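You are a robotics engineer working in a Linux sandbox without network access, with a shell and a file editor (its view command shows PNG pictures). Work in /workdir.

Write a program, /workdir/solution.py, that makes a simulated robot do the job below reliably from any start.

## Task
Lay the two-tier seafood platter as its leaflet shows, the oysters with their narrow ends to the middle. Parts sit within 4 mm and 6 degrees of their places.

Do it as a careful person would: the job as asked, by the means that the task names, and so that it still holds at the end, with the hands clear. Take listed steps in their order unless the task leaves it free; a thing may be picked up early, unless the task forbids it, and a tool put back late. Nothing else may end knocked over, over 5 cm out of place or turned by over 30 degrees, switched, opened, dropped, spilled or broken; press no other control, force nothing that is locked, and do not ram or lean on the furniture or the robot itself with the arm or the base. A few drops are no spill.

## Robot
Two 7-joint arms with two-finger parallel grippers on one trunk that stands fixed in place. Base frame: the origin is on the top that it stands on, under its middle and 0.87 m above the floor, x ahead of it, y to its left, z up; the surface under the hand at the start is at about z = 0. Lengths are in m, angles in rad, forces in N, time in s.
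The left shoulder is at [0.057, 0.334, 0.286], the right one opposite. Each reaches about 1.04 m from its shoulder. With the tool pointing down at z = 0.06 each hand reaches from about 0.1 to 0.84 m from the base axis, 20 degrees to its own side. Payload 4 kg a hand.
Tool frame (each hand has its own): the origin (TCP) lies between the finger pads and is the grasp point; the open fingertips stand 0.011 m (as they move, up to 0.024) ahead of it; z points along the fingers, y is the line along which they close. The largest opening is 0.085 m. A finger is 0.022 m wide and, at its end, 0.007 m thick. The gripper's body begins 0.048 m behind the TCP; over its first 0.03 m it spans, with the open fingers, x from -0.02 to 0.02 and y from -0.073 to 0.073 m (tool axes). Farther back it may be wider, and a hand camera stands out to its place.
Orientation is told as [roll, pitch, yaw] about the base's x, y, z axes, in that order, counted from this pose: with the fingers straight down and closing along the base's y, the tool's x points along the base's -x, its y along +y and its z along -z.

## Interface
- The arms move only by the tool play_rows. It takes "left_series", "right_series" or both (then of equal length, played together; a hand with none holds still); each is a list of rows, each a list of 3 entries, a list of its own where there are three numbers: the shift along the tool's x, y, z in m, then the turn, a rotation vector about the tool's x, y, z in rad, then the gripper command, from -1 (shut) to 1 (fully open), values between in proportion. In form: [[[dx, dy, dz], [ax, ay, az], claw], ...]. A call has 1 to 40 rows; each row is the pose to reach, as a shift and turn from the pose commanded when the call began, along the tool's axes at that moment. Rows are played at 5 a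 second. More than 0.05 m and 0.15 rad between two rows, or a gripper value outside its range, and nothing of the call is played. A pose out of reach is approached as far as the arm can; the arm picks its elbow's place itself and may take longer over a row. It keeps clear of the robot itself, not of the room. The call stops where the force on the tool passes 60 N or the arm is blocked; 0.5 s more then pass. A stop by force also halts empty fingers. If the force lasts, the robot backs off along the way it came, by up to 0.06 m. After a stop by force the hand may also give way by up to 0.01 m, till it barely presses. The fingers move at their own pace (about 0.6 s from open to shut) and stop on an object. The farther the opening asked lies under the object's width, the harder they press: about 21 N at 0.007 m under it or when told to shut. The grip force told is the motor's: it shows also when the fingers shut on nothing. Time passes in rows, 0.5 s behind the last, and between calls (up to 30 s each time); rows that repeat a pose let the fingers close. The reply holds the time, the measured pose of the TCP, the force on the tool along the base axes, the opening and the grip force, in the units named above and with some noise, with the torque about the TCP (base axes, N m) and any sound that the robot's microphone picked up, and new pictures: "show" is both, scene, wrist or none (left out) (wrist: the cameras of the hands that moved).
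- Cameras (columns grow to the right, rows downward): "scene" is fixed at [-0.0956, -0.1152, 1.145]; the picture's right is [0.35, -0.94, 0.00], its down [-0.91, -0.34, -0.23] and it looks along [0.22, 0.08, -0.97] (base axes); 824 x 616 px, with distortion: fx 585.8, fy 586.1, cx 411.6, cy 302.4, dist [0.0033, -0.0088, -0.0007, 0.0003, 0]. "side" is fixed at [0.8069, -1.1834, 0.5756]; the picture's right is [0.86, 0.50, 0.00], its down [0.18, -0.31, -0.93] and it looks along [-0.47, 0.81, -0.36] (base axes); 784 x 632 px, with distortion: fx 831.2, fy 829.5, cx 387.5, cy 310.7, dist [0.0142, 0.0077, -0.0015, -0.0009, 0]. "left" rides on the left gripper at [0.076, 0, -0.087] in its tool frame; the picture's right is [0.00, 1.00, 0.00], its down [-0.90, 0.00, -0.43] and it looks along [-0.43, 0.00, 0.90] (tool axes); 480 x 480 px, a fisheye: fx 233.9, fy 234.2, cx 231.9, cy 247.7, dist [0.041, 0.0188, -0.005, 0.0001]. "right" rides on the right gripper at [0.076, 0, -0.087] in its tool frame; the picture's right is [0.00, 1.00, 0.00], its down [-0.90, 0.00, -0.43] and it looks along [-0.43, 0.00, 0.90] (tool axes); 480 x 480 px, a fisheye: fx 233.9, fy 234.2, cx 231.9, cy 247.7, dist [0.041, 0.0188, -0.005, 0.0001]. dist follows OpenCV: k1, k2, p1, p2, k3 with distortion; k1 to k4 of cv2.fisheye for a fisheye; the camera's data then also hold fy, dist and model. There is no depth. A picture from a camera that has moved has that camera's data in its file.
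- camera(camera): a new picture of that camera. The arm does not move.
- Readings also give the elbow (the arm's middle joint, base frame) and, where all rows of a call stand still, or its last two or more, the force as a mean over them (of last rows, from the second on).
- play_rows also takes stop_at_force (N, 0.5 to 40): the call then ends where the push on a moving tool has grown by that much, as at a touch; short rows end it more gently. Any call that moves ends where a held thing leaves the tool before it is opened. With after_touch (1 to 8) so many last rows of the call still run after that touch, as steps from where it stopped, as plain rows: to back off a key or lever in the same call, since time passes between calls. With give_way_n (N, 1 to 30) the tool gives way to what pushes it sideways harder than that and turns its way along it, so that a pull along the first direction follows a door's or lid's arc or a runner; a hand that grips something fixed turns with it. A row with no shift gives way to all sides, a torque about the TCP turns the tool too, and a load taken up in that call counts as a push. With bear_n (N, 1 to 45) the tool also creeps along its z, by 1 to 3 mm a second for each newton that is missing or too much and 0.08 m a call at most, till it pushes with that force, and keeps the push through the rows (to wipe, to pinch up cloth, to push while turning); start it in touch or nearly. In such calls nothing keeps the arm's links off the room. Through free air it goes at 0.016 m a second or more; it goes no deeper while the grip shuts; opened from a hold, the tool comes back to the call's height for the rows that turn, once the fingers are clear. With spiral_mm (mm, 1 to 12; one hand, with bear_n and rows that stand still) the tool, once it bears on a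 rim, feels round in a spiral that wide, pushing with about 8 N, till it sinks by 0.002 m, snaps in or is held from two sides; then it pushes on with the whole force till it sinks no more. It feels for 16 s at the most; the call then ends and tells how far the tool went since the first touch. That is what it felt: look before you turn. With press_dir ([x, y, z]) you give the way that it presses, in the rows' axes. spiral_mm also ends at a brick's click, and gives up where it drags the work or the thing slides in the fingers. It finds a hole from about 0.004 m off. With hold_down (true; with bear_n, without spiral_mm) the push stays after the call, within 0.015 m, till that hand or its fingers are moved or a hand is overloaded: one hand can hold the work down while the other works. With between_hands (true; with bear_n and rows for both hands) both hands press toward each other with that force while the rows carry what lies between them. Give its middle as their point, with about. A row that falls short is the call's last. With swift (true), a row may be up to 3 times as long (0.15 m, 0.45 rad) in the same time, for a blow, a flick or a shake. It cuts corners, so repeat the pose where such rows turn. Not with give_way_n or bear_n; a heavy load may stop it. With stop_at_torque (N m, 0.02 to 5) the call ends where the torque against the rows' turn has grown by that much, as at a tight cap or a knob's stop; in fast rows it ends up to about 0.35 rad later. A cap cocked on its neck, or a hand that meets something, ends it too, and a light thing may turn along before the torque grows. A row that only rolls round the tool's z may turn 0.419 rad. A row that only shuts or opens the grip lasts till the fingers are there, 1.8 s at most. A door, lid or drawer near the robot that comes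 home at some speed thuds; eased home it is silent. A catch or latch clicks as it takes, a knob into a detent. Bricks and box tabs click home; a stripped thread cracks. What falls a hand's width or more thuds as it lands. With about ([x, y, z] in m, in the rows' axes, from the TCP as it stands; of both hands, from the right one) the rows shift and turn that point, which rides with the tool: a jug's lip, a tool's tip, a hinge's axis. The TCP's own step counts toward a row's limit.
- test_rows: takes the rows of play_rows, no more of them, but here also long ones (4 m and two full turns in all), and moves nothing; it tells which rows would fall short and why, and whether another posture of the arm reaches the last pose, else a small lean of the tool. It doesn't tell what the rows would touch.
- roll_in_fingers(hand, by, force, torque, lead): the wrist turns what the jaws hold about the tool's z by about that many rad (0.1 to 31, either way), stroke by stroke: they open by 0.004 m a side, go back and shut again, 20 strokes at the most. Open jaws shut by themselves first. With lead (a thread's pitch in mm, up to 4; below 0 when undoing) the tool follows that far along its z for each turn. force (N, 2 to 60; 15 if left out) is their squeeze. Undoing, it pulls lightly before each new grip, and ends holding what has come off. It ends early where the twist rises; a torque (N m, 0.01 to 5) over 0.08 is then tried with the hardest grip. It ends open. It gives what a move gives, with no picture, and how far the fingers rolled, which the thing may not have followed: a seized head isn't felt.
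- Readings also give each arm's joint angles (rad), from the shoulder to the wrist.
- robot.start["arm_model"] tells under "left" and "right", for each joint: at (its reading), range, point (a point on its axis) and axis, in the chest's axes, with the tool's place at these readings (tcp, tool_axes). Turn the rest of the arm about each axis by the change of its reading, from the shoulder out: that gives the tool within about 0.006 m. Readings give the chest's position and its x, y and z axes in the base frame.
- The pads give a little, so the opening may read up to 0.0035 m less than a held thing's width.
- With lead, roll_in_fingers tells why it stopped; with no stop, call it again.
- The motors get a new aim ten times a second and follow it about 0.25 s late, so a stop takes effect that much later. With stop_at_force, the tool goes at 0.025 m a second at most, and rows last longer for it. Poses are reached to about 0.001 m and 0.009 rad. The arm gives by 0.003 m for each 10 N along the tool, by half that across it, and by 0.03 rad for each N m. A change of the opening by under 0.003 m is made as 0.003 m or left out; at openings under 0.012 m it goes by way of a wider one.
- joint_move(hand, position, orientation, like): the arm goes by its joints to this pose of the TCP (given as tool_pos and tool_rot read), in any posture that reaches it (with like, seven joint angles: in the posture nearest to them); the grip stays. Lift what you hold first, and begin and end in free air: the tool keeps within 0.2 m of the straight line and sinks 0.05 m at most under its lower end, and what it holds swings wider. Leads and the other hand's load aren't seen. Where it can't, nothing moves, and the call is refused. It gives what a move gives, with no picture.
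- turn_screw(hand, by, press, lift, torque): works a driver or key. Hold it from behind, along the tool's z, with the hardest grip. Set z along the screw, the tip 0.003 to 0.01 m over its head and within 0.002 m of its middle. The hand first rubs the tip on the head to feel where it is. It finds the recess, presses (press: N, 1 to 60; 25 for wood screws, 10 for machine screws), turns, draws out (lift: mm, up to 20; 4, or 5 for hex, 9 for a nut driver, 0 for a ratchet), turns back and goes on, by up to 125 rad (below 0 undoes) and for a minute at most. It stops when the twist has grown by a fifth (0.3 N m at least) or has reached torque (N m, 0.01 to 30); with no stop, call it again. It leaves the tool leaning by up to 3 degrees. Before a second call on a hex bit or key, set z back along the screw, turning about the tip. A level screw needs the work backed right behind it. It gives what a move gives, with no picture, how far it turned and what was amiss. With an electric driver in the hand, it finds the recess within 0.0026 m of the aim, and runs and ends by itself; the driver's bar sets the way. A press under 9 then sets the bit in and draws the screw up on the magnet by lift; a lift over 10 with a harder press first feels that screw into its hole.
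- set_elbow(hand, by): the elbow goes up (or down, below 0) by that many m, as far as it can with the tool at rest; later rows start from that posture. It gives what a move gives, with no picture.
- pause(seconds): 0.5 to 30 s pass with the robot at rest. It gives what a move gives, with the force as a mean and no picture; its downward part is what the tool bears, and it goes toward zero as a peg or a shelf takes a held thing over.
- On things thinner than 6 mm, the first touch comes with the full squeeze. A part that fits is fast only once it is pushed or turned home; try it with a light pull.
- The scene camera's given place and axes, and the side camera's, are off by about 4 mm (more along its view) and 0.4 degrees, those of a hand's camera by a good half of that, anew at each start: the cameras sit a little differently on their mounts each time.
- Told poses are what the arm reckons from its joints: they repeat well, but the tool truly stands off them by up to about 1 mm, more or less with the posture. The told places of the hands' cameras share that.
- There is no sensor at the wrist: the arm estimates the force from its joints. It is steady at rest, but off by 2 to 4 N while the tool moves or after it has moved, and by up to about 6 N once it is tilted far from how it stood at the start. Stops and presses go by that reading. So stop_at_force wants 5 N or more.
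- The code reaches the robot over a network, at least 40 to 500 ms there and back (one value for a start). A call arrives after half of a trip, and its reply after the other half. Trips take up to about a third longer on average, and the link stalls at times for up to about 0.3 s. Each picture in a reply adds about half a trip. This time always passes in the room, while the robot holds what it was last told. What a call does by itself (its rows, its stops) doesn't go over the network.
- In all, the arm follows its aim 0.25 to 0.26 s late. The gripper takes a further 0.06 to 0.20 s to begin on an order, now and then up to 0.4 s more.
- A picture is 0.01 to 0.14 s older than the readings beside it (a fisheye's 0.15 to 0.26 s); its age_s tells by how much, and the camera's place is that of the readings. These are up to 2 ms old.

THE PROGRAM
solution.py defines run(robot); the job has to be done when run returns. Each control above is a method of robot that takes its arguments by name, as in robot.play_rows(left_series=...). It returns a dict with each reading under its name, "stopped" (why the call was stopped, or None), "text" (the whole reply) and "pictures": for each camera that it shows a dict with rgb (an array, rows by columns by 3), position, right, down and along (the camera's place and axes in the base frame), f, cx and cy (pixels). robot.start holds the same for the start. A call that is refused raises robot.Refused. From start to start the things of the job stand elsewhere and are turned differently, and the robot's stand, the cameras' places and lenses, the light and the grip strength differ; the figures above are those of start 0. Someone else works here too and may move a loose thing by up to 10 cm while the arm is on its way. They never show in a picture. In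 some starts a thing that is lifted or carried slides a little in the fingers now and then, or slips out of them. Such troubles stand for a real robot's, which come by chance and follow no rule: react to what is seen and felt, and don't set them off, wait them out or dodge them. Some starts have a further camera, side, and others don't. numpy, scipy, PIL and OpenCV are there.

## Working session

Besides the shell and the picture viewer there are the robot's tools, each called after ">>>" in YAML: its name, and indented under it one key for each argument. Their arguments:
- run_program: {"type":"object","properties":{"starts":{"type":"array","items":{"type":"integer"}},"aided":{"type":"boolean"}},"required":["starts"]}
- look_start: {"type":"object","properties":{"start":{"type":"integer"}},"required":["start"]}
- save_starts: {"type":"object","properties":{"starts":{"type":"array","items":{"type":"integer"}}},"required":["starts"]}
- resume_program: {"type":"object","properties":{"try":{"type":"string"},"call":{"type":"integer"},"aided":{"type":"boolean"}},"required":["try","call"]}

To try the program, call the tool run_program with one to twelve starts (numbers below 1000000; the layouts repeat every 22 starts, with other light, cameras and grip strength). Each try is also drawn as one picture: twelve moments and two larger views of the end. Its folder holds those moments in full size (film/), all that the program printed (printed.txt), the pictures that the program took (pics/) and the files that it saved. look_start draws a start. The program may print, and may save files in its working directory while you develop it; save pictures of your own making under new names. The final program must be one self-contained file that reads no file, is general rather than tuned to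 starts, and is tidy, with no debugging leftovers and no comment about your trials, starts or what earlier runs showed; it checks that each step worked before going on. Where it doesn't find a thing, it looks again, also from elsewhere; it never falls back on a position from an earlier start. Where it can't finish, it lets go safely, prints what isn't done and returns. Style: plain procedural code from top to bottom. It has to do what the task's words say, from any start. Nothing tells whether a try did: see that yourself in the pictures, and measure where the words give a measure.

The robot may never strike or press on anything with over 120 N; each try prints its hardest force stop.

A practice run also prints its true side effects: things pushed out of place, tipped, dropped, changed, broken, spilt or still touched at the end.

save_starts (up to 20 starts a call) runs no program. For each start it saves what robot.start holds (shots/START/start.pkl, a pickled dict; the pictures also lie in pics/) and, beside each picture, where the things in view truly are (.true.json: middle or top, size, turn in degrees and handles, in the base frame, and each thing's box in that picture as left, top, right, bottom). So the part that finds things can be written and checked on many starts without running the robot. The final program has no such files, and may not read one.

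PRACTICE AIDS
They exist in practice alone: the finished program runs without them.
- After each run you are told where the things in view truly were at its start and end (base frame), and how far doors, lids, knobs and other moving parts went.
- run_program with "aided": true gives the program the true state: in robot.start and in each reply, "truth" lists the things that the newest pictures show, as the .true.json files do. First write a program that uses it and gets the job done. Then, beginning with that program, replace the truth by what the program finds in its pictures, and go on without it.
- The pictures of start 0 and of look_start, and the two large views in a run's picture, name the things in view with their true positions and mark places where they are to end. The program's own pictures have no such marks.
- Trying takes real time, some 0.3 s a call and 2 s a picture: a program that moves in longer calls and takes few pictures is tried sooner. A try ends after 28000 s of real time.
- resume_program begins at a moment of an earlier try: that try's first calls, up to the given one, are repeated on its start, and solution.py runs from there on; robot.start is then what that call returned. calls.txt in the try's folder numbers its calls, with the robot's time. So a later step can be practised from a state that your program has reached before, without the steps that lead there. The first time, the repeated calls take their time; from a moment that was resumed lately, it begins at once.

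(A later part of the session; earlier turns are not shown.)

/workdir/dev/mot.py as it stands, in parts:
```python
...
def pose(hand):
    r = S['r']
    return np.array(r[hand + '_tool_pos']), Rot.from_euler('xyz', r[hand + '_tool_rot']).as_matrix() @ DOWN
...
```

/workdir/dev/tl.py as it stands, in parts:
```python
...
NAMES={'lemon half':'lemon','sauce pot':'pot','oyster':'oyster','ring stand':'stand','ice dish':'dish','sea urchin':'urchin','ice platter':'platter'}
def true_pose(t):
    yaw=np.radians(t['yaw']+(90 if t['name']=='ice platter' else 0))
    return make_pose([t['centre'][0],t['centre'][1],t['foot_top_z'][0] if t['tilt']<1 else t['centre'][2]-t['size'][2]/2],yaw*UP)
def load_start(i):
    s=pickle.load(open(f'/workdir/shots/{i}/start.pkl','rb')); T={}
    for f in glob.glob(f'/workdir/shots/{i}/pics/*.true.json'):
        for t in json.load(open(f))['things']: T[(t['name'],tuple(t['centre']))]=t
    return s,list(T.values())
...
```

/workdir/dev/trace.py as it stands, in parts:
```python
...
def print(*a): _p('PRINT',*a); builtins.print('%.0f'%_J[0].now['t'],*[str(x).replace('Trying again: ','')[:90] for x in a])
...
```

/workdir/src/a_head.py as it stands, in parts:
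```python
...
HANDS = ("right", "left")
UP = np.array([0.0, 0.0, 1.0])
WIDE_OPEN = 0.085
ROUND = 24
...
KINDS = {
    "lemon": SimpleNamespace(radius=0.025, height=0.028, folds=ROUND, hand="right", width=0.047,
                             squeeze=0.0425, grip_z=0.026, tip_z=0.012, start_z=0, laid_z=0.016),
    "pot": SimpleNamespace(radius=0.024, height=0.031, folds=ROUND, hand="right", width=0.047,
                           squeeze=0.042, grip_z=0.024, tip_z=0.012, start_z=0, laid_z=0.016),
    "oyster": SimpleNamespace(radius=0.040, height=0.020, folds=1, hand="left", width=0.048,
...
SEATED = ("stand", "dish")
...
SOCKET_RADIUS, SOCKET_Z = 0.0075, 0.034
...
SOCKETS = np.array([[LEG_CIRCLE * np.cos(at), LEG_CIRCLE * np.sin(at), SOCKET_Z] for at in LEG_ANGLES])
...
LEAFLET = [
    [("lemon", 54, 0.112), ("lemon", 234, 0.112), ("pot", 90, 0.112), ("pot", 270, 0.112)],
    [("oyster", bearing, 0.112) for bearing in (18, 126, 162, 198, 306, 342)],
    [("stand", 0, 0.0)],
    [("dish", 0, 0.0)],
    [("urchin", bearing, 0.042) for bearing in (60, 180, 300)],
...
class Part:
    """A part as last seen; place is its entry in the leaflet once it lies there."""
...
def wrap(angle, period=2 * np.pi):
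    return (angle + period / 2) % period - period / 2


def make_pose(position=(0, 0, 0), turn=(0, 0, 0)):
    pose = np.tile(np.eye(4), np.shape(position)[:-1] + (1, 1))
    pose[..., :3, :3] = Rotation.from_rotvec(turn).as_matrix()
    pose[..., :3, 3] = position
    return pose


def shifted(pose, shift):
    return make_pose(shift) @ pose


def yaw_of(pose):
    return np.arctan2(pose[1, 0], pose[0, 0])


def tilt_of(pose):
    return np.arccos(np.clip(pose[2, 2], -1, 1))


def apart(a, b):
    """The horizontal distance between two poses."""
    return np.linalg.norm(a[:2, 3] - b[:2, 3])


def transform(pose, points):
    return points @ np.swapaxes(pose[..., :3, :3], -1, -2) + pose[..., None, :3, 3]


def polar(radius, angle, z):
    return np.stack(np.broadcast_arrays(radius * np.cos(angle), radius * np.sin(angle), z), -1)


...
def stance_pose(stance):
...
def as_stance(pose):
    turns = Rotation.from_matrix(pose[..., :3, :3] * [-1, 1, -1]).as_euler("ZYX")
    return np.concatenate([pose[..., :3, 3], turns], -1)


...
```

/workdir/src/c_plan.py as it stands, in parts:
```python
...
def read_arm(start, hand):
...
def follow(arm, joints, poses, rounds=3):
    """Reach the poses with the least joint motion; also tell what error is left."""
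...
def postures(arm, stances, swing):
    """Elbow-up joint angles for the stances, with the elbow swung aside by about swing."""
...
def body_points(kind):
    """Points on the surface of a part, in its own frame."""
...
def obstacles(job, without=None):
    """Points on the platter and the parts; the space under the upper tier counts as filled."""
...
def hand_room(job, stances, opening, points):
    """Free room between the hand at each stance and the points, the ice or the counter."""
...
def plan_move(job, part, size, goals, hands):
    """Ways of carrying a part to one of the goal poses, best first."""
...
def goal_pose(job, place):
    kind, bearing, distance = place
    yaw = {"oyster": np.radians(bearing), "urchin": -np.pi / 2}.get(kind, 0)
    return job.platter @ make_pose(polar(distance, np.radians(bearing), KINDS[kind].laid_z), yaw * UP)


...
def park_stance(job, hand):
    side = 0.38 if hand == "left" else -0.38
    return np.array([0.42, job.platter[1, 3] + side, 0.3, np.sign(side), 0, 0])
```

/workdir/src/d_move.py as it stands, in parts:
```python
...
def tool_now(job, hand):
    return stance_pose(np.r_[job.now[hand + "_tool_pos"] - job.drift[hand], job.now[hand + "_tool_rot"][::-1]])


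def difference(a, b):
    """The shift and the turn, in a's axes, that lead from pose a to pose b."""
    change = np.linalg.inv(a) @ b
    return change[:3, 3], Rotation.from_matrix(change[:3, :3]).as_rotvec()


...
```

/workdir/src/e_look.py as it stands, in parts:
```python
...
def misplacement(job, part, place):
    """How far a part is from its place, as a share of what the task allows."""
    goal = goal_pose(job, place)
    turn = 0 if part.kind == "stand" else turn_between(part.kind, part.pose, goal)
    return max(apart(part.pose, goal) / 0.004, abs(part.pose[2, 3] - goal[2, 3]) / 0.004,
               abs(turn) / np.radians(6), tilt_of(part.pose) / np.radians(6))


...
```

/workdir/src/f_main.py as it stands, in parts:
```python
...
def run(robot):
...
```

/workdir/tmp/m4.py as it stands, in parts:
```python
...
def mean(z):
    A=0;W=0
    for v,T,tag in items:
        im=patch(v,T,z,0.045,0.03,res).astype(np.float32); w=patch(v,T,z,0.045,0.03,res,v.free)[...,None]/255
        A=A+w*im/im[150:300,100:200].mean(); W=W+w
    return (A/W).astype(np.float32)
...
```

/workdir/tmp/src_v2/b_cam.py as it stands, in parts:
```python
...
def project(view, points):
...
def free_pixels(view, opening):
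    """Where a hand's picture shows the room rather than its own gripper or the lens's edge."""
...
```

```bash
cd /workdir && cat src/f_main.py; cat tmp/pl.py; cat dev/trace.py; cat mk.sh
```

```text
# ---------------------------------------------------------------- handling

def holding(job, plan):
    opening = job.now[plan.hand + "_opening"]
    pressing = job.now[plan.hand + "_gripper_force"] > 3
    return pressing and plan.size.squeeze + 0.001 < opening < plan.size.width + 0.008


def alike(a, b):
    differences = np.abs([a.pick - b.pick, a.place - b.place])
    return a.hand == b.hand and np.all(differences < [0.03, 0.03, 0.03, 0.3, 0.15, 0.15])


def approach(job, part, size, goals):
    """Choose how to carry a part to one of the goals, and bring that hand above it."""
    park(job, other(size.hand))
    plans = plan_move(job, part, size, goals, [size.hand])
    if not plans or plans[0].cost > 3.5:
        park(job, size.hand)
        plans = plan_move(job, part, size, goals, HANDS)
    for _ in range(6):
        if not plans:
            break
        plan = min(plans, key=lambda plan: plan.cost + sum(alike(plan, failed) for failed in job.failed))
        plans = [rest for rest in plans if not alike(rest, plan)]
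        job.failed.append(plan)
        try:
            swing_to(job, plan.hand, plan.joints)
        except Trouble:
            continue
        if in_reach(job, plan.hand, [stance_pose(plan.pick), *carry_poses(job, part, plan), stance_pose(plan.place)]):
            return plan
    return None


def take_hold(job, part, plan):
    """Come down on a part, looking twice on the way, and close the fingers on it."""
    hand, kind, planned = plan.hand, part.kind, part.pose
    spare = hand_room(job, plan.pick[None], plan.size.width + 0.008, obstacles(job, part))[0]
    set_fingers(job, hand, plan.size.width + np.clip(0.004 + spare, 0.007, 0.016))
    for last in (False, True):
        seen = part in notice(job, look(job, hand), part)
        if last and not seen:
            raise Trouble(f"the {kind} is no longer there")
        pick = carried_along(plan.pick, kind, planned, part.pose)
        room = hand_room(job, pick[None], job.opening[hand], obstacles(job, part))[0]
        if part.doubtful or abs(pick[3] - plan.pick[3]) > 0.15 or room <= 0:
            raise Trouble(f"things round the {kind} have moved")
        way = [backed_off(stance_pose(pick), distance) for distance in ((0.035, 0) if last else (0.045,))]
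        arrive(job, hand, way, 0.005, stop_at_force=10)
    plan.pick = pick
    set_fingers(job, hand, plan.size.squeeze)
    pose, score = fit([look(job, hand)], kind, part.pose, flat_limits(kind, 0.005, min(turn_play(job, part), 0.1)))
    if not holding(job, plan) or score < 0.3:
        raise Trouble(f"the grip on the {kind} is not good")
    part.pose = pose


def pose_in_hand(view, kind, held):
    """A held part's pose in the tool's frame; it counts as no more tilted unless the view clearly says so."""
    pose = view.tool @ held
    pads = view.tool @ make_pose([0, 0, 0.01])
    if kind in SEATED:
        steady, score = fit([view], kind, pose, [0.002, 0.002, 0.002, 0.04, 0.04, 0.07], pads, draws=1500)
    else:
        steady, score = locate(view, kind, pose, 0.008, 0.1)
    slid, gain = fit([view], kind, pose, [0.012, 0.003, 0.012, 0.08, 0.6, 0.2], pads, draws=8000)
    if gain > max(score + (0.08 if kind in SEATED else 0.15), 0.35):
        return np.linalg.inv(view.tool) @ slid
    return np.linalg.inv(view.tool) @ steady if score > 0.3 else held


def lower(job, hand, stance):
    """Move a held part above a stance and lower it until it touches; return how far short that was."""
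    arrive(job, hand, [stance_pose(at_height(stance, max(tool_now(job, hand)[2, 3], stance[2] + 0.008)))], 0.015)
    glide(job, hand, [shifted(stance_pose(stance), -0.012 * UP)], 0.003, stop_at_force=6)
    return tool_now(job, hand)[2, 3] - stance[2]


def set_down(job, part, plan, goal):
    """Aim the held part at the goal and lower it, and do so anew until it rests there."""
    hand, kind = plan.hand, part.kind
    view = look(job, hand)
    if view.platter_gone and kind not in ("dish", "urchin") and not laid(job, "dish"):
        raise Trouble("the platter is no longer there")
    for aside in [0 * UP, *circle(0.003, 0, 6)] if kind in SEATED else [0 * UP] * 3:
        plan.held = pose_in_hand(view, kind, plan.held)
        place = carried_along(plan.place, kind, stance_pose(plan.place) @ plan.held, shifted(goal, aside))
        short = lower(job, hand, place)
        if not holding(job, plan):
            raise Trouble(f"the {kind} has slipped out")
        if kind in SEATED and short < 0.005:
            return
        if kind not in SEATED:
            view = look(job, hand)
            pose, score = locate(view, kind, goal, 0.01, 0.2)
            if score < FAIR or apart(pose, goal) < 0.0017 and abs(turn_between(kind, pose, goal)) < 0.04:
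                return
            plan.held = np.linalg.inv(view.tool) @ pose
        arrive(job, hand, [shifted(tool_now(job, hand), 0.012 * UP)], 0.01)
        view = look(job, hand)
    if kind in SEATED:
        raise Trouble(f"the {kind} does not go down into its seat")
    lower(job, hand, place)


def carry(job, part, plan, goal):
    """Take the held part over to the goal; put it back if it cannot be set down there."""
    hand = plan.hand
    plan.held = np.linalg.inv(tool_now(job, hand)) @ part.pose
    way = carry_poses(job, part, plan)
    job.handled.add(part.kind)
    try:
        arrive(job, hand, way[:1], 0.015)
        if part.kind in SEATED:
            plan.held = pose_in_hand(look(job, hand), part.kind, plan.held)
        arrive(job, hand, way[1:])
        set_down(job, part, plan, goal)
    except Trouble:
        if holding(job, plan):
            nearest = np.argmin([apart(pose, tool_now(job, hand)) for pose in way])
            glide(job, hand, way[nearest::-1])
            lower(job, hand, carried_along(plan.pick, part.kind, stance_pose(plan.pick) @ plan.held, part.pose))
        raise
    finally:
        pose = tool_now(job, hand) @ plan.held
        part.pose = make_pose(on_floor(job, part.kind, pose[:3, 3]), yaw_of(pose) * UP)


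def move_part(job, part, plan, goal):
    """Pick a part up, put it down at the goal and see where it has come to rest."""
    hand = plan.hand
    try:
        take_hold(job, part, plan)
        carry(job, part, plan, goal)
    finally:
        part.doubtful = True
        if job.opening[hand] == plan.size.squeeze:
            set_fingers(job, hand, max(plan.size.width, job.now[hand + "_opening"] - 0.004) + 0.01)
        glide(job, hand, [backed_off(tool_now(job, hand), 0.045)], 0.012)
    pose, score = locate(look(job, hand), part.kind, part.pose, 0.008, turn_play(job, part))
    if score > (FAIR if part.kind in SEATED else SURE):
        part.pose, part.doubtful = pose, False


# ----------------------------------------------------------------- the job

def make_room(job, crowded):
    """Shift a part that cannot be taken to its place, or one of its neighbours."""
    near = [part for part in job.parts if not part.place and apart(part.pose, crowded.pose) < 0.2]
    for part in sorted(near, key=lambda part: apart(part.pose, crowded.pose)):
        for size in [KINDS[part.kind]] + [OYSTER_END_TO_END] * (part.kind == "oyster"):
            spots = roomy_spots(job, part, crowded)
            plan = len(spots) and approach(job, part, size, spots)
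            if plan:
                move_part(job, part, plan, spots[plan.goal])
                part.doubtful = True
                return
    raise Trouble(f"the {crowded.kind} cannot be reached")


def make_sure(job, part):
    """Clear up any doubt about how a part lies; search round the spot if it is gone."""
    if part.doubtful and not examine(job, part):
        job.parts.remove(part)
        survey(job, views_round(job, part.pose))
        raise Trouble(f"the {part.kind} is not where it was")


def lay_one(job, places):
    """Lay one part in one of the free places of a step."""
    for part in [part for part in job.parts if not part.place]:
        make_sure(job, part)
    loose = [part for part in job.parts if not part.place and part.kind in [place[0] for place in places]]
    loose.sort(key=lambda part: (top_of(part)[2] < KINDS[part.kind].height + 0.007,
                                 apart(part.pose, make_pose(job.arms[KINDS[part.kind].hand].shoulder))))
    for part in loose:
        fitting = [place for place in places if place[0] == part.kind]
        fitting = [place for place in fitting if apart(goal_pose(job, place), part.pose) < 0.02] or fitting
        place = fitting[0]
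        if misplacement(job, part, place) < 0.5:
            break
        plan = approach(job, part, KINDS[part.kind], [goal_pose(job, place) for place in fitting])
        if plan:
            place = fitting[plan.goal]
            move_part(job, part, plan, goal_pose(job, place))
            make_sure(job, part)
            break
    else:
        return make_room(job, loose[0])
    job.tries[place] = job.tries.get(place, 0) + 1
    if misplacement(job, part, place) > min(0.5 + 0.07 * job.tries[place], 0.75):
        part.doubtful = True
        raise Trouble(f"the {part.kind} is not in its place yet")
    part.place = place
    job.failed.clear()


def free_places(job):
    """The places that are still empty, step by step."""
    steps = [[place for place in step if place not in [part.place for part in job.parts]] for step in LEAFLET]
    return [step for step in steps if step]


def find_parts(job):
    for _ in range(3):
        if survey(job, views_of_counter(job), 3):
            return
    raise Trouble("not found: " + ", ".join(kind for kind in KINDS if missing(job, kind)))


def lay_platter(job):
    measure_platter(job)
    checked, troubles = True, 0
    for _ in range(80):
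        if any(missing(job, kind) for kind in KINDS):
            find_parts(job)
        steps = free_places(job)
        try:
            if not checked:
                inspect(job)
                checked = True
            elif not steps:
                return
            else:
                lay_one(job, steps[0])
                checked, troubles = len(free_places(job)) == len(steps), 0
        except Trouble as trouble:
            checked, troubles = False, troubles + 1
            if troubles > 6:
                raise
            print(f"Trying again: {trouble}")
    raise Trouble("too many attempts")


def run(robot):
    job = SimpleNamespace(robot=robot, now=robot.start, platter=make_pose([0.36, 0, 0]), parts=[],
                          handled=set(), failed=[], tries={}, rounds=0,
                          arms={hand: read_arm(robot.start, hand) for hand in HANDS},
                          opening=dict.fromkeys(HANDS, WIDE_OPEN), drift=dict.fromkeys(HANDS, np.zeros(3)))
    job.mount = {hand: np.linalg.inv(tool_now(job, hand)) @ camera_pose(robot.start["pictures"][hand])
                 for hand in HANDS}
    try:
        lay_platter(job)
    except Trouble as trouble:
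        print(f"Stopping: {trouble}")
    for hand in HANDS:
        try:
            park(job, hand)
        except Trouble as trouble:
            print(f"The {hand} hand stays where it is: {trouble}")
    left = [place[0] for step in free_places(job) for place in step]
    print("Not laid: " + ", ".join(left) if left else "The platter is laid.")
import sys
for f in ('src/a_head.py','src/c_plan.py','dev/tl.py'): exec(open(f).read())
for i in map(int,sys.argv[1:]):
    s,T=load_start(i)
    job=SimpleNamespace(now=dict(s),arms={h:read_arm(s,h) for h in HANDS},parts=[])
    for t in T:
        if t['name']=='ice platter': job.platter=true_pose(t)
        else: job.parts.append(SimpleNamespace(kind=NAMES[t['name']],pose=true_pose(t),done=False))
    for h in HANDS: job.now[h+'_joint angles']=postures(job.arms[h],park_stance(job,h)[None],0)[0][0]
    out=[];t0=time.time()
    for step in LEAFLET:
        free=list(step)
        for part in sorted([p for p in job.parts if p.kind in [f[0] for f in step]],key=lambda p:np.linalg.norm(p.pose[:2,3]-job.arms[KINDS[p.kind].hand].shoulder[:2])):
            mine=[f for f in free if f[0]==part.kind]
            plans=plan_upright(job,part,[goal_pose(job,f) for f in mine])
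            if not plans: out.append(f'{part.kind}:NONE'); g=0
            else:
                p=plans[0]; g=p.goal; out.append(f'{part.kind[0]}:{p.hand[0].upper()}{np.degrees(p.pick[4]):.0f}/{p.cost:.1f}')
            part.pose=goal_pose(job,mine[g]); free.remove(mine[g])
    print(i,' '.join(out),f'{time.time()-t0:.0f}s',flush=True)


# ---- development tracing
import pickle, sys, builtins, traceback, time
_LOG=[]; _OUT=open('out.txt','w'); _J=[None]
np.set_printoptions(precision=3,suppress=True,linewidth=200)
def _p(*a): builtins.print('%6.1f'%(_J[0].now['t'] if _J[0] else 0),*a,file=_OUT,flush=True)
def print(*a): _p('PRINT',*a); builtins.print('%.0f'%_J[0].now['t'],*[str(x).replace('Trying again: ','')[:90] for x in a])
def _s(P): return f"({P[0,3]*1000:.1f},{P[1,3]*1000:.1f},{P[2,3]*1000:.1f} y{np.degrees(yaw_of(P)):.1f} t{np.degrees(tilt_of(P)):.1f})"
def _wrap(name,show):
    f=globals()[name]
    def g(*a,**k):
        if hasattr(a[0],'robot'): _J[0]=a[0]
        r=f(*a,**k); t=show(r,*a)
        if t: _p(name,t)
        return r
    globals()[name]=g
def _pic(r,job,cam,p):
    p=dict(p); p['rgb']=cv2.imencode('.png',p['rgb'])[1]
    tag=[f.name for f in traceback.extract_stack() if f.name not in('g','_pic','look','look_down','take_picture','views_round','<genexpr>','views_of_counter','<listcomp>','<lambda>')][-1]
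    p.update(cam=cam,tag=tag,pose=r.pose,platter=job.platter,parts=[(q.kind,q.pose,q.place) for q in job.parts],read={k:v for k,v in job.now.items() if k not in('pictures','text','truth','arm_model')},truth=_T[0])
    _LOG.append(p); return f'#{len(_LOG)-1} {cam} {tag}'
_wrap('view_of',_pic)
_wrap('calibrate',lambda r,job,h:f'{h} {_s(job.platter)} mount {job.mount[h][:3,3]*1000}')
_F=[]
_wrap('locate',lambda r,v,k,P,sh,tu:_F.append(f"{'*' if tu<1 else ''}{k}:{r[1]:.2f}{_s(r[0])}") if r[1]>0.45 or tu<1 else None)
_wrap('locate_leaning',lambda r,vs,part,*a:_F.append(f"~{len(vs)}{part.kind}:{r[1]:.2f}{_s(r[0])}") if r[1]>0.55 or len(vs)>1 else None)
def _flush(*a):
    t=' '.join(_F); _F.clear(); return t or '-'
_wrap('notice',_flush); _wrap('inspect',_flush); _wrap('move_part',_flush); _wrap('set_down',_flush)
_wrap('examine',lambda r,job,part:f'{r} {part.kind} {_s(part.pose)} {_true(job,part)} | '+' '.join(_flush().split(') ')[::-1]))
_wrap('look',lambda r,job,h:job.drift[h].any() and f'drift {job.drift[h][:2]*1000}')
_wrap('make_room',lambda r,job,part:part.kind)
_T=[None]
def _true(job,part):
    if not _T[0]: return ''
    t=min((t for t in _T[0] if part.kind in t['name']),key=lambda t:np.linalg.norm(t['centre'][:2]-part.pose[:2,3]),default=None)
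    c=part.pose[:3]@[0,0,KINDS[part.kind].height/2,1]
    return t and f"TRUE d{np.round((c-t['centre'])*1000)} y{t['yaw']} t{t['tilt']}"
def take_picture(job,camera):
    r=job.robot.camera(camera=camera); _T[0]=r.get('truth'); return view_of(job,camera,r['pictures'][camera])
_wrap('approach',lambda r,job,part,*a:f'{part.kind} {_s(part.pose)} '+(f'{r.hand} pick {r.pick} place {r.place} cost {r.cost:.1f}' if r else 'NONE'))
_wrap('in_reach',lambda r,*a:None if r else 'OUT OF REACH')
_wrap('holding',lambda r,job,p:f"{r} {job.now[p.hand+'_opening']} {job.now[p.hand+'_gripper_force']}")
_wrap('pose_in_hand',lambda r,v,k,held:f"shift {np.round((r[:3,3]-held[:3,3])*1000,1)} turn {np.round(np.degrees(Rotation.from_matrix(r[:3,:3]@held[:3,:3].T).as_rotvec()),1)} score {agreement(v,k,(v.tool@r)[None])}")
_wrap('lower',lambda r,job,h,*a:f"{r*1000:.1f} {job.now[h+'_wrist_force']}")
_wrap('misplacement',lambda r,job,part,place:r<5 and (r>0.45 or (part in job.parts and not part.place)) and f"{r:.2f} {place} {_s(part.pose)}")
_wrap('glide',lambda r,*a:r and 'as much as' not in r and r)
_run=run
def run(robot):
    t0=time.process_time()
    try: _run(robot)
    except Exception: _p(traceback.format_exc()); raise
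    finally: _p('cpu',time.process_time()-t0); pickle.dump(_LOG,open('log.pkl','wb'))
cd /workdir; cat src/a_head.py src/b_cam.py src/b_dmarks.py src/b_fit.py src/c_plan.py src/d_move.py src/e_look.py src/f_main.py "$@" > solution.py; python3 -m py_compile solution.py && wc -l solution.py
```

```bash
cd /workdir && cat src/b_dmarks.py src/b_fit.py; cat dev/tl.py dev/all.py dev/ed.py dev/ev.sh; ls runs | tail -30
```

```text
# ---------------------------------------------------- what things look like

def loop(radius, z, count=36):
    return polar(radius, np.linspace(0, 2 * np.pi, count + 1), z)


def shell_line(length, width, z, waves=13, depth=0.032):
    angle = np.linspace(0, 2 * np.pi, 53)
    line = polar(1 + depth * np.cos(waves * angle), angle, 1) * [length, width, z]
    line[:, 1] *= 1 + 0.28 * np.cos(angle)
    return line


def facing(radius, eyes, count=36):
    """Which pieces of an upright round wall turn their outside to the eye."""
    return eyes[:, 0] @ polar(1, (np.arange(count) + 0.5) * 2 * np.pi / count, 0).T > radius


def leg_line(angle, eyes):
    foot = polar(LEG_CIRCLE, angle, 0)
    aside = np.cross(eyes - foot, UP)
    aside *= 0.0025 / np.linalg.norm(aside, axis=-1, keepdims=True)
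    axis = foot + np.outer(np.linspace(0, 0.08, 9), UP)
    return np.concatenate([axis[::-1] + aside, axis - aside], 1)


def marks(kind, eyes):
    """Lines on a thing as (feature, weight, points); the first two look the same at any turn.

    A directed feature counts as positive where it rises towards the inside of its line.
    """
    if kind == "lemon":
        return [("yellow", 0.4, loop(0.013, 0.028, 12)), ("warm", 0.35, loop(0.025, 0.028)),
                ("warm", 0.35, loop(0.019, 0.028)), ("warm", -0.25, loop(0.0227, 0.028))]
    if kind == "pot":
        return [("pink", 0.35, loop(0.013, 0.029, 12)), ("red", 0.35, loop(0.0205, 0.0285)),
                ("light", -0.6, loop(0.0214, 0.031)), ("orange", -0.4, loop(0.006, 0.029, 12))]
    if kind == "urchin":
        star = loop(0.0131 * abs(np.cos(np.linspace(0, 5 * np.pi, 81))) ** 0.7, 0.025, 80)
        return [("orange", 0.35, loop(0.006, 0.025, 12)), ("warm", 0.2, loop(0.013, 0.025)), ("light", 0.8, star)]
    if kind == "oyster":
        return [("beige", 0.25, loop(0.009, 0.018, 12)), ("beige", -0.15, loop(0.04, 0.018, 24)),
                ("light", 0.4, shell_line(0.0252, 0.0135, 0.017)), ("light", -0.45, shell_line(0.029, 0.0165, 0.016)),
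                ("light", 0.2, shell_line(0.0359, 0.0203, 0.0195, 9, -0.031))]
    if kind == "dish":
        return [("grain", 0.2, loop(np.linspace(0.04, 0.065, 13), 0.018, 12)),
                ("edge", 0.55, loop(0.0757, 0.034, 60)), ("edge", 0.45, loop(0.0783, 0.034, 60)),
                ("edge", 0.3 * ~facing(0.0755, eyes), loop(0.0755, 0.017)),
                ("edge", 0.3 * facing(0.0782, eyes), loop(0.0772, 0.014))]
    if kind == "stand":
        return [("edge", 0.4, loop(0.0452, 0.1)), ("edge", 0.35, loop(0.0512, 0.1)),
                ("edge", 0.3 * ~facing(0.045, eyes), loop(0.045, 0.088)),
                ("edge", 0.3 * facing(0.051, eyes), loop(0.0512, 0.088)),
                *(("edge", 0.15, leg_line(angle, eyes)) for angle in LEG_ANGLES)]
    socket = [("brass", 0.3, loop(0.005, 0, 8)), ("warm", 0.4, loop(SOCKET_RADIUS, 0, 20)),
              ("light", -0.5, loop(0.0058, 0, 20))]
    if kind == "socket":
        return socket
    ridges = np.cos(10 * (np.arange(60) + 0.5) * np.pi / 30)
    return [("grain", 0.2, loop(0.14, RIDGE_Z)), ("brass", 0.5, loop(LEG_CIRCLE, SOCKET_Z)),
            ("edge", 0.15, loop(0.158, PLATTER_RIM_Z, 90)), ("edge", 0.15, loop(PLATTER_RADIUS, PLATTER_RIM_Z, 90)),
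            ("level", 0.4 * ridges, loop(0.13, RIDGE_Z, 60)),
            *((feature, weight / 6, line + at) for at in SOCKETS for feature, weight, line in socket)]


def agreement(view, kind, poses, count=None):
    """How well a picture shows a thing at each of the poses."""
    eyes = transform(np.linalg.inv(poses), view.pose[None, :3, 3])
    total = np.zeros(len(poses))
    for feature, weight, line in marks(kind, eyes)[:count]:
        pixels = project(view, transform(poses, line))
        values = sample(view.features[feature], (pixels[:, 1:] + pixels[:, :-1]) / 2)
        if values.ndim == 3:
            normal = np.diff(pixels, axis=1).view(np.complex64)[..., 0] * -1j
            normal = (normal / (abs(normal) + 1e-6)) ** (2 if feature == "edge" else 1)
            values = values[..., 0] * normal.real + values[..., 1] * normal.imag
        total += (weight * values).mean(1)
    return total


def fit(views, kind, pose, limits, pivot=None, draws=600):
    """The pose near the given one that agrees best with the views, and its score.

    The limits bound the shift along, and the turn about, the three axes of the
    pivot frame. The search is a differential evolution.
    """
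    pivot = make_pose(pose[:3, 3]) if pivot is None else pivot

    def poses_of(shares):
        return pivot @ make_pose(*np.hsplit(shares * limits, 2)) @ np.linalg.inv(pivot) @ pose

    def scores_of(shares):
        poses = poses_of(shares)
        return np.mean([agreement(view, kind, poses) for view in views], 0) - 0.015 * (shares ** 2).sum(1)

    random = np.random.default_rng(0)
    swarm = random.uniform(-1, 1, (draws, 6)) * np.sign(limits) * random.choice([0.2, 0.5, 1, 1], (draws, 1))
    scores = scores_of(swarm)
    keep = np.argsort(-scores)[:60]
    swarm, scores = swarm[keep], scores[keep]
    for _ in range(8 * np.count_nonzero(limits)):
        leaders = swarm[random.choice(np.argsort(-scores)[:12], 60)]
        trials = swarm + 0.6 * (leaders - swarm + random.permutation(swarm) - random.permutation(swarm))
        trials = np.clip(trials, -1, 1)
        gains = scores_of(trials)
        better = gains > scores
        swarm[better], scores[better] = trials[better], gains[better]
    return poses_of(swarm)[np.argmax(scores)], scores.max()


def flat_limits(kind, shift, turn=np.pi):
    """Bounds for the fit of a thing that stands upright at a known height."""
    folds = KINDS[kind].folds if kind in KINDS else 2
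    return [shift, shift, 0, 0, 0, 0 if folds == ROUND else min(turn, 1.1 * np.pi / folds)]


def candidates(view, kind, grid):
    """The spots of a grid where a thing of this kind is most likely to stand."""
    rough = np.array([agreement(view, kind, make_pose(row), 2) for row in grid], np.float32)
    peaks = (rough == cv2.dilate(rough, np.ones((13, 13)))) & (rough > (0.1 if kind == "oyster" else 0.2))
    return make_pose(grid[peaks])[np.argsort(-rough[peaks])[:10 if kind == "oyster" else 4]]


import pickle, json, glob, time
NAMES={'lemon half':'lemon','sauce pot':'pot','oyster':'oyster','ring stand':'stand','ice dish':'dish','sea urchin':'urchin','ice platter':'platter'}
def true_pose(t):
    yaw=np.radians(t['yaw']+(90 if t['name']=='ice platter' else 0))
    return make_pose([t['centre'][0],t['centre'][1],t['foot_top_z'][0] if t['tilt']<1 else t['centre'][2]-t['size'][2]/2],yaw*UP)
def load_start(i):
    s=pickle.load(open(f'/workdir/shots/{i}/start.pkl','rb')); T={}
    for f in glob.glob(f'/workdir/shots/{i}/pics/*.true.json'):
        for t in json.load(open(f))['things']: T[(t['name'],tuple(t['centre']))]=t
    return s,list(T.values())
np.set_printoptions(precision=3,suppress=True,linewidth=200)
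def load_log(d):
    L=pickle.load(open(f'/workdir/runs/{d}/log.pkl','rb'))
    for p in L: p['rgb']=cv2.imdecode(p['rgb'],1)
    return L
def truth_near(p,kind=None,near=None):
    kind=kind or p['kind']; near=p['near'] if near is None else near
    t=min((t for t in p['truth'] if NAMES[t['name']]==kind),key=lambda t:np.linalg.norm(true_pose(t)[:3,3]-near[:3,3]))
    return true_pose(t)
def patch(view,pose,z,hx,hy,res,img=None):
    a=-np.arange(-hx,hx,res)-res/2; b=-np.arange(-hy,hy,res)-res/2
    X=np.stack(np.broadcast_arrays(a[:,None],b[None,:],z),-1)
    uv=project(view,X@pose[:3,:3].T+pose[:3,3]).astype(np.float32)
    return cv2.remap(view.rgb if img is None else img,uv,None,cv2.INTER_CUBIC)
def sheet(ims,n,name='a'):
    ims=[np.clip(i,0,255).astype(np.uint8) for i in ims]
    ims=[np.dstack([i]*3) if i.ndim==2 else i for i in ims]
    ims+=[ims[0]*0]*(-len(ims)%n)
    cv2.imwrite(f'/workdir/tmp/{name}.png',np.vstack([np.hstack(ims[k:k+n]) for k in range(0,len(ims),n)])[:,:,::-1])
RUNS=['007_start0','007_start9','008_start5','008_start10','008_start11','008_start18']

def vw(p,corr=None):
    if p['cam'] in HANDS:
        return make_view(p,np.eye(4) if corr is None else corr[p['cam']],tool_now(SimpleNamespace(now=p['read']),p['cam']),p['read'][p['cam']+'_opening'])
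    return make_view(p,np.eye(4))
def err(P,T,folds=1):
    return np.r_[(P[:3,3]-T[:3,3])*1000,np.degrees(wrap(yaw_of(P)-yaw_of(T),2*np.pi/folds)),np.degrees(tilt_of(P))]
_C={}
def cv(d,p):
    """calibrated view, moved so that the platter is where the truth says"""
    if not _C: _C.update(pickle.load(open('/workdir/tmp/corr.pkl','rb')))
    v=vw(p,_C[d][0])
    if p['cam'] in HANDS:
        P=_C[d][1]; mean=(P['left'][:3,3]+P['right'][:3,3])/2*[1,1,0]
        v.pose=shifted(v.pose,mean-P[p['cam']][:3,3])
    return v
def overlay(v,kind,P,scale=2,im=None,col=(255,0,0)):
    if im is None: im=cv2.resize((255*(v.rgb/255)**0.8).astype(np.uint8),None,fx=scale,fy=scale,interpolation=cv2.INTER_CUBIC)
    eyes=transform(np.linalg.inv(P[None]),v.pose[None,:3,3])
    for f,w,line in marks(kind,eyes):
        if v.features[f].ndim==3:
            px=project(v,transform(P[None],line))[0]; px=(px[1:]+px[:-1])/2
            for q,ww in zip(px,np.broadcast_to(w,(1,len(px)))[0]):
                if ww: cv2.circle(im,tuple(((q+.5)*scale-.5).round().astype(int).tolist()),1,col,-1)
    return im
def tcentre(p,kind,near):
    t=min((t for t in p['truth'] if NAMES[t['name']]==kind),key=lambda t:np.linalg.norm(true_pose(t)[:3,3]-near[:3,3]))
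    return t

def tool(p): return tool_now(SimpleNamespace(now=p['read'],drift=dict.fromkeys(HANDS,np.zeros(3))),p['cam'])
def lv(p):
    if p['cam'] in HANDS: return make_view(p,p['pose'],tool(p),p['read'][p['cam']+'_opening'])
    return make_view(p,p['pose'])
def crop(v,point,half=60,size=320,im=None):
    u=project(v,np.array(point,float))
    s=size/(2*half)
    M=np.array([[s,0,size/2-s*u[0]],[0,s,size/2-s*u[1]]])
    return cv2.warpAffine(v.rgb if im is None else im,M,(size,size),flags=cv2.INTER_CUBIC),M
def draw(im,M,v,kind,P,col=(255,0,0)):
    eyes=transform(np.linalg.inv(P[None]),v.pose[None,:3,3])
    for f,w,line in marks(kind,eyes):
        if v.features[f].ndim==3:
            px=project(v,transform(P[None],line))[0]; px=(px[1:]+px[:-1])/2
            for q,ww in zip(px,np.broadcast_to(w,(1,len(px)))[0]):
                if ww: cv2.circle(im,tuple((M@np.r_[q,1]).round().astype(int).tolist()),1,col,-1)
    return im
def label(im,t):
    cv2.putText(im,t,(3,14),0,0.45,(0,255,0),1); return im
def raw(d): return pickle.load(open(f'/workdir/runs/{d}/log.pkl','rb'))
def dv(p):
    p=dict(p); p['rgb']=cv2.imdecode(p['rgb'],1); return lv(p)
import sys,glob
for f in sorted(glob.glob('/workdir/src/*.py'))+['/workdir/dev/tl.py']: exec(compile(open(f).read(),f,'exec'))
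def sub(f,a,b):
    s=open(f).read(); assert s.count(a)==1,(f,a,s.count(a)); open(f,'w').write(s.replace(a,b))
def cut(f,a,b,new):
    s=open(f).read(); i=s.index(a); j=s.index(b,i) if b else len(s); open(f,'w').write(s[:i]+new+s[j:])
# usage: ev.sh run from to [width]
awk -v a=$2 -v b=$3 '$1>=a && $1<=b' /workdir/runs/$1/out.txt | grep -v "track_platter" | sed 's/ view_of / /; s/ t0\.0)/)/g; s/\.0 y/ y/g' | cut -c1-${4:-150}
003_start10
004_start9
005_start11
006_start11
006_start18
007_start0
007_start9
008_start10
008_start11
008_start18
008_start5
009_start0
009_start1
009_start3
010_start1
010_start11
010_start12
010_start13
010_start14
010_start15
010_start16
010_start2
010_start4
010_start6
010_start7
010_start8
```

```bash
cd /workdir && cat > tmp/pl.py <<'EOF'
exec(open('/workdir/dev/all.py').read())
def mkjob(i):
    s,T=load_start(i)
    job=SimpleNamespace(now=dict(s),arms={h:read_arm(s,h) for h in HANDS},parts=[],handled=set(),failed=[],tries={},rounds=0,opening=dict.fromkeys(HANDS, WIDE_OPEN), drift=dict.fromkeys(HANDS, np.zeros(3)))
    for t in T:
        if t['name']=='ice platter': job.platter=true_pose(t); job.platter=make_pose(job.platter[:3,3],wrap(yaw_of(job.platter),np.pi)*UP)
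        else: job.parts.append(Part(NAMES[t['name']],true_pose(t)))
    for h in HANDS: job.now[h+'_joint angles']=postures(job.arms[h],park_stance(job,h)[None],0)[0][0]
    return job
if __name__=='__main__':
  for i in map(int,sys.argv[1:]):
    job=mkjob(i)
    out=[];t0=time.time()
    for step in LEAFLET:
        free=list(step)
        for part in sorted([p for p in job.parts if p.kind in [f[0] for f in step]],key=lambda p:np.linalg.norm(p.pose[:2,3]-job.arms[KINDS[p.kind].hand].shoulder[:2])):
            mine=[f for f in free if f[0]==part.kind]
            size=KINDS[part.kind]; goals=[goal_pose(job,f) for f in mine]
            plans=plan_move(job,part,size,goals,[size.hand])
            if not plans or plans[0].cost>3.5: plans=plan_move(job,part,size,goals,HANDS)
            if not plans: out.append(f'{part.kind}:NONE'); g=0
            else:
                p=plans[0]; g=p.goal; out.append(f'{part.kind[0]}:{p.hand[0].upper()}{np.degrees(p.pick[4]):.0f}/{p.cost:.1f}')
            part.pose=goal_pose(job,mine[g]); part.place=mine[g]; free.remove(mine[g])
    print(i,' '.join(out),f'{time.time()-t0:.0f}s',flush=True)
EOF
(OMP_NUM_THREADS=1 python3 tmp/pl.py 0 1 2 3 4 5 6 7 8 9 10 > tmp/pl0.txt 2>&1 &) ; OMP_NUM_THREADS=1 timeout 560 python3 tmp/pl.py 11 12 13 14 15 16 17 18 19 20 21 > tmp/pl1.txt 2>&1; sleep 5; cat tmp/pl0.txt tmp/pl1.txt
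```

```text
0 l:R33/2.0 l:R33/2.0 p:R15/0.6 p:R0/0.1 o:L21/1.9 o:L21/2.6 o:L15/1.8 o:L0/1.8 o:L0/1.8 o:L0/2.0 s:R0/0.3 d:R0/0.4 u:L0/0.2 u:L0/0.2 u:L0/0.4 2s
1 l:R51/2.6 l:R8/0.6 p:R0/0.1 p:R0/0.1 o:L0/0.9 o:L0/1.5 o:L0/1.4 o:L0/1.7 o:L0/2.1 o:L0/2.1 s:R0/0.3 d:R0/0.4 u:L8/1.5 u:L0/0.4 u:L0/0.2 2s
2 p:R51/5.2 p:R15/0.5 l:R-8/0.7 l:R0/0.2 o:L33/2.7 o:L21/2.7 o:L15/2.0 o:L0/0.9 o:L0/1.8 o:L0/1.8 s:R0/0.3 d:R0/0.4 u:L0/0.2 u:L0/0.2 u:L0/0.5 2s
3 l:R33/1.7 p:R0/0.0 p:R0/0.1 l:R15/1.0 o:L15/1.8 o:L8/1.0 o:L0/0.8 o:L0/1.5 o:L0/1.9 o:L0/1.8 s:R0/0.3 d:R0/0.4 u:L0/0.3 u:L0/0.2 u:L0/0.5 2s
4 p:R39/2.2 l:R27/1.3 l:R21/1.2 p:R0/0.1 o:L0/1.4 o:L0/1.7 o:L0/1.4 o:L0/1.7 o:L0/1.8 o:L0/2.1 s:R15/0.9 d:R0/0.4 u:L0/0.2 u:L0/0.2 u:L0/0.4 2s
5 l:L-8/3.7 l:R33/1.4 p:R8/0.4 p:R0/0.0 o:L21/2.3 o:L15/2.1 o:L8/2.2 o:L0/1.2 o:L0/1.8 o:L0/1.9 s:R0/0.3 d:R0/0.4 u:L0/0.2 u:L0/0.2 u:L0/0.4 5s
6 l:R27/1.7 p:R21/1.0 l:R-15/2.5 p:R0/0.1 o:L15/1.8 o:L15/2.3 o:L8/1.0 o:L0/1.8 o:L0/2.2 o:L0/2.1 s:R0/0.3 d:R0/0.4 u:L0/0.2 u:L0/0.2 u:L0/0.4 2s
7 p:R15/0.6 l:R0/0.1 l:R0/0.0 p:R0/0.0 o:L-21/3.3 o:L21/1.9 o:L15/1.9 o:L0/1.9 o:L0/2.0 o:L0/2.1 s:R21/1.2 d:R0/0.4 u:L0/0.2 u:L0/0.2 u:L0/0.5 2s
8 l:R33/1.9 p:R27/1.4 l:R0/0.1 p:R0/0.1 o:L-8/2.0 o:L8/1.8 o:L0/0.9 o:L0/2.1 o:L0/2.0 o:L0/2.1 s:R0/0.3 d:R0/0.4 u:L0/0.8 u:L8/1.5 u:L0/0.2 2s
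9 p:R8/0.4 p:R0/0.0 l:R0/0.1 l:R0/0.2 o:L-15/2.6 o:L15/1.4 o:L0/0.7 o:L0/2.2 o:L0/1.6 o:L8/2.1 s:R15/0.9 d:R0/0.4 u:L0/0.2 u:L0/0.2 u:L0/0.5 2s
10 l:R21/1.1 p:R8/0.3 l:R0/0.1 p:R0/0.0 o:L15/1.6 o:L8/1.6 o:L15/1.4 o:L0/2.1 o:L0/1.6 o:L0/1.8 s:R21/1.2 d:R0/0.4 u:L0/0.2 u:L0/0.2 u:L0/0.4 2s
11 l:R33/2.0 p:R15/1.1 p:R8/0.5 l:R0/0.1 o:L15/1.8 o:L15/1.4 o:L15/1.8 o:L0/1.8 o:L0/1.8 o:L0/2.1 s:R0/0.3 d:R0/0.6 u:L0/0.2 u:L0/0.2 u:L0/0.5 2s
12 l:R33/1.7 l:R8/0.5 p:R0/0.2 p:R0/0.1 o:L15/2.4 o:L8/1.4 o:L0/0.6 o:L0/2.3 o:L0/1.6 o:L8/2.2 s:R0/0.3 d:R0/0.4 u:L0/0.3 u:L0/0.2 u:L0/0.5 2s
13 l:R33/1.6 l:R33/1.6 p:R39/1.5 p:R0/0.0 o:L-21/3.0 o:L21/2.4 o:L8/2.1 o:L0/1.2 o:L0/1.8 o:L0/2.0 s:R0/0.3 d:R0/0.4 u:L0/0.2 u:L0/0.2 u:L0/0.4 2s
14 l:R39/2.1 p:R8/0.3 l:R0/0.1 p:R0/1.2 o:L27/2.4 o:L21/2.3 o:L15/2.6 o:L0/2.2 o:L0/1.7 o:L0/2.0 s:R0/0.3 d:R0/0.4 u:L0/0.2 u:L0/0.2 u:L0/0.4 2s
15 l:R27/1.7 p:R21/1.4 l:R15/0.8 p:R0/0.0 o:L15/1.8 o:L15/1.4 o:L15/1.8 o:L0/1.8 o:L0/1.8 o:L0/2.1 s:R0/0.3 d:R0/0.4 u:L0/0.2 u:L0/0.2 u:L0/0.5 2s
16 l:R27/1.4 p:R8/0.8 l:R8/0.5 p:R0/0.1 o:L21/2.4 o:L15/2.3 o:L8/1.5 o:L0/1.1 o:L0/1.8 o:L0/2.0 s:R15/1.0 d:R0/0.4 u:L0/0.2 u:L0/0.2 u:L0/0.4 2s
17 l:R8/0.7 l:R8/0.3 p:R0/0.2 p:R0/0.0 o:L27/2.7 o:L27/2.0 o:L15/1.4 o:L-8/2.4 o:L15/1.7 o:L0/1.5 s:R21/1.0 d:R0/0.4 u:L0/0.2 u:L0/0.2 u:L0/0.5 2s
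18 l:R39/1.7 p:R8/0.5 l:R8/0.7 p:R0/0.2 o:L27/2.3 o:L15/1.9 o:L8/1.3 o:L0/2.1 o:L0/2.0 o:L0/2.1 s:R0/0.3 d:R0/0.4 u:L0/0.2 u:L0/0.2 u:L0/0.5 2s
19 p:R33/1.4 l:R21/1.4 l:R15/0.8 p:R0/0.0 o:L8/0.9 o:L8/1.4 o:L0/1.1 o:L0/1.9 o:L0/1.7 o:L0/1.8 s:R21/1.2 d:R0/0.4 u:L0/0.2 u:L0/0.2 u:L0/0.5 2s
20 p:R33/1.8 p:R33/1.2 l:R8/0.4 l:R0/0.1 o:L15/1.8 o:L8/1.4 o:L8/1.6 o:L0/1.8 o:L0/1.8 o:L0/2.1 s:R0/0.3 d:R0/0.4 u:L0/0.2 u:L0/0.3 u:L0/0.4 2s
21 l:R27/2.3 p:R27/1.1 l:R0/0.1 p:R0/0.4 o:L33/2.3 o:L27/2.4 o:L21/1.6 o:L8/1.4 o:L-8/2.1 o:L15/1.7 s:R0/0.3 d:R0/0.4 u:L0/0.2 u:L0/0.2 u:L0/0.5 2s
```

```bash
cd /workdir && cat > dev/mock.py <<'EOF'
"""logic test: kinematic robot and truth-based scores"""
exec(open('/workdir/dev/all.py').read())
import traceback
class Refused(Exception): pass
W=SimpleNamespace()
def keypts(kind):
    if kind=='socket': return np.zeros((1,3)),1
    if kind=='platter': return np.array([[0,0,SOCKET_Z],[0.048,0,SOCKET_Z]]),2
    s=KINDS[kind]
    pts=[[0,0,s.height],[0,0,s.height-0.012]]
    if s.folds!=ROUND: pts.append([s.radius*0.6,0,s.height])
    return np.array(pts),(1 if s.folds==ROUND else s.folds)
def agreement(view,kind,poses,count=None):
    pts,folds=keypts(kind)
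    if count: pts=pts[:1]
    if kind=='socket': T=[W.platter@make_pose(s) for s in SOCKETS] if not any(p.kind=='dish' and apart(p.pose,W.platter)<0.05 for p in W.parts) else []
    elif kind=='platter': T=[W.platter]
    else: T=[p.pose for p in W.parts if p.kind==kind and tilt_of(p.pose)<1.2]
    best=np.zeros(len(poses)); px=project(view,transform(poses,pts))
    for t in T:
        u=project(view,transform(t,pts))[0]
        if not(0<u[0]<view.free.shape[1]-1 and 0<u[1]<view.free.shape[0]-1) or not view.free[int(u[1]),int(u[0])]: continue
        sc=np.linalg.norm(t[:3,3]-view.pose[:3,3])/view.focal[0]
        for f in range(1 if count else folds):
            d=np.linalg.norm(px-project(view,transform(t@make_pose(turn=2*np.pi*f/folds*UP),pts)),axis=-1).mean(-1)*sc
            best=np.maximum(best,0.9/(1+d/0.004)*(d<0.012))
    return best
def make_view(picture,pose,tool=None,opening=0):
    view = SimpleNamespace(pose=pose, tool=tool, rgb=picture["rgb"],
                           fisheye=picture["model"] == "fisheye", dist=[float(k) for k in picture["dist"]],
                           focal=[float(picture["f"]), float(picture["fy"])], centre=[float(picture["cx"]), float(picture["cy"])])
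    view.free = np.ones(view.rgb.shape[:2],np.float32) if tool is None else free_pixels(view, opening)
    return view
def floor_of(p):
    d=apart(p.pose,W.platter)
    on=lambda k:any(q.kind==k and q is not p and apart(q.pose,W.platter)<0.02 for q in W.parts)
    if d<0.065 and on('dish'): return 0.124
    if d<0.03 and p.kind=='dish' and on('stand'): return 0.106
    return 0.016 if d<0.16 else KINDS[p.kind].start_z
class Robot:
    Refused=Refused
    def __init__(s,i,events):
        st,T=load_start(i); s.start=st; s.arms={h:read_arm(st,h) for h in HANDS}; s.t=0; s.calls=0; s.pics=0; s.events=events
        s.j={h:np.array(st[h+'_joint angles']) for h in HANDS}; s.op=dict.fromkeys(HANDS,0.085); s.held={}
        s.P={h:stance_pose(np.r_[st[h+'_tool_pos'],st[h+'_tool_rot'][::-1]]) for h in HANDS}
        W.parts=[Part(NAMES[t['name']],true_pose(t)) for t in T if t['name']!='ice platter']
        P=[true_pose(t) for t in T if t['name']=='ice platter'][0]; W.platter=make_pose(P[:3,3],wrap(yaw_of(P),np.pi)*UP)
    def reply(s,stopped=None):
        s.calls+=1; r={'t':s.t,'stopped':stopped,'text':'','pictures':{}}
        for h in HANDS:
            st=as_stance(s.P[h]); r.update({h+'_tool_pos':list(st[:3]),h+'_tool_rot':list(st[3:][::-1]),h+'_joint angles':list(s.j[h]),h+'_opening':s.op[h],h+'_gripper_force':10 if h in s.held else 0,h+'_wrist_force':[0,0,0]})
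        s.events(s); return r
    def goto(s,h,P):
        s.P[h]=P
        if h in s.held: s.held[h][0].pose=P@s.held[h][1]
        j=SimpleNamespace(platter=W.platter,parts=W.parts)
        mine=s.held.get(h,[None])[0] or min(W.parts,key=lambda p:np.linalg.norm(transform(p.pose,body_points(p.kind))-P[:3,3],axis=1).min())
        if P[2,3]<0.25 and hand_room(j,as_stance(P)[None],s.op[h],obstacles(j,mine))[0]<=0: print('%.0f'%s.t,'!! COLLISION',h,as_stance(P))
    def play_rows(s,left_series=None,right_series=None,stop_at_force=None):
        h='left' if left_series else 'right'; rows=left_series or right_series; O=s.P[h]; assert len(rows)<=40; stop=None; last=np.eye(4)
        for sh,tu,claw in rows:
            R=make_pose(sh,tu); a,b=difference(last,R); last=R
            assert np.linalg.norm(a)<=0.05 and np.linalg.norm(b)<=0.15,(a,b)
            P=O@R; s.t+=0.2
            j,e=follow(s.arms[h],s.j[h][None],P[None],4); s.j[h]=j[0]; s.goto(h,P)
            if h in s.held:
                p=s.held[h][0]; under=floor_of(p)-p.pose[2,3]
                if under>0.001:
                    s.goto(h,shifted(P,under*UP)); stop='as much as'
                    if not stop_at_force: print('!! RAMMED',p.kind,under)
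                    break
        want=(claw+1)/2*0.085; s.t+=0.7
        if h in s.held and want>s.op[h]:
            p=s.held.pop(h)[0]; p.pose=make_pose([*p.pose[:2,3],floor_of(p)],yaw_of(p.pose)*UP)
        if h not in s.held:
            for p in W.parts:
                loc=transform(np.linalg.inv(s.P[h])@p.pose,body_points(p.kind)); w=KINDS[p.kind].width
                if p.kind=='oyster' and abs((np.linalg.inv(s.P[h])@p.pose)[1,0])>0.8: w=0.079
                inside=np.any(np.all(abs(loc-[0,0,0.008])<[0.012,s.op[h]/2,0.022],1))
                if inside and want<w<=s.op[h]+1e-4: s.held[h]=(p,np.linalg.inv(s.P[h])@p.pose); want=w; break
            s.op[h]=want
        return s.reply(stop)
    def test_rows(s,**k): s.calls+=1; return {'text':''}
    def joint_move(s,hand,position,orientation,like):
        s.j[hand]=np.array(like); s.t+=3; s.goto(hand,stance_pose(np.r_[position,orientation[::-1]])); return s.reply()
    def camera(s,camera):
        s.pics+=1; r=s.reply(); r['pictures']={camera:s.start['pictures'][camera]}; return r
def events_for(seed,drops,moves,plat=0):
    rng=np.random.default_rng(seed)
    def ev(s):
        for h,(p,_) in list(s.held.items()):
            if p.kind not in SEATED and p.pose[2,3]>floor_of(p)+0.01 and rng.random()<drops:
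                del s.held[h]; s.op[h]=KINDS[p.kind].squeeze
                p.pose=make_pose([*(p.pose[:2,3]+rng.normal(0,0.004,2)),floor_of(p)],(yaw_of(p.pose)+rng.normal(0,0.2))*UP); print('%.0f'%s.t,'** drop',p.kind,p.pose[:3,3])
        if rng.random()<moves:
            c=[p for p in W.parts if apart(p.pose,W.platter)>0.17 and p not in [x[0] for x in s.held.values()]]
            for _ in range(30 if c else 0):
                p=c[rng.integers(len(c))]; Q=shifted(p.pose,polar(rng.uniform(.03,.1),rng.uniform(0,7),0))@make_pose(turn=rng.normal(0,0.3)*UP)
                j=SimpleNamespace(platter=W.platter,parts=W.parts)
                if apart(Q,W.platter)>0.17 and Q[0,3]>0.1 and all(apart(Q,q.pose)>0.05 for q in W.parts if q is not p) and KDTree(obstacles(j,p)[:,:2]).query(transform(Q,body_points(p.kind))[:,:2])[0].min()>0.008 and min(np.linalg.norm(s.P[h][:3,3]-x[:3,3]) for h in HANDS for x in(Q,p.pose))>0.09+KINDS[p.kind].radius:
                    p.pose=Q; print('%.0f'%s.t,'** move',p.kind,Q[:3,3]); break
    return ev
def trial(i,ev):
    r=Robot(i,ev); t0=time.time()
    try: run(r)
    except Exception: traceback.print_exc()
    j=SimpleNamespace(platter=W.platter)
    worst=max(min(misplacement(j,p,pl) for p in W.parts if p.kind==pl[0]) for st in LEAFLET for pl in st)
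    print(f'== start {i} worst {worst:.2f} calls {r.calls} pics {r.pics} t {r.t:.0f} cpu {time.time()-t0:.0f}',flush=True)
if __name__=='__main__':
    d,m=float(sys.argv[1]),float(sys.argv[2])
    for i in map(int,sys.argv[3:]): trial(i%22,events_for(i,d,m))
EOF
OMP_NUM_THREADS=1 timeout 500 python3 dev/mock.py 0 0 0 2>&1 | tail -30
```

```text
The platter is laid.
== start 0 worst 0.00 calls 356 pics 111 t 683 cpu 23
```

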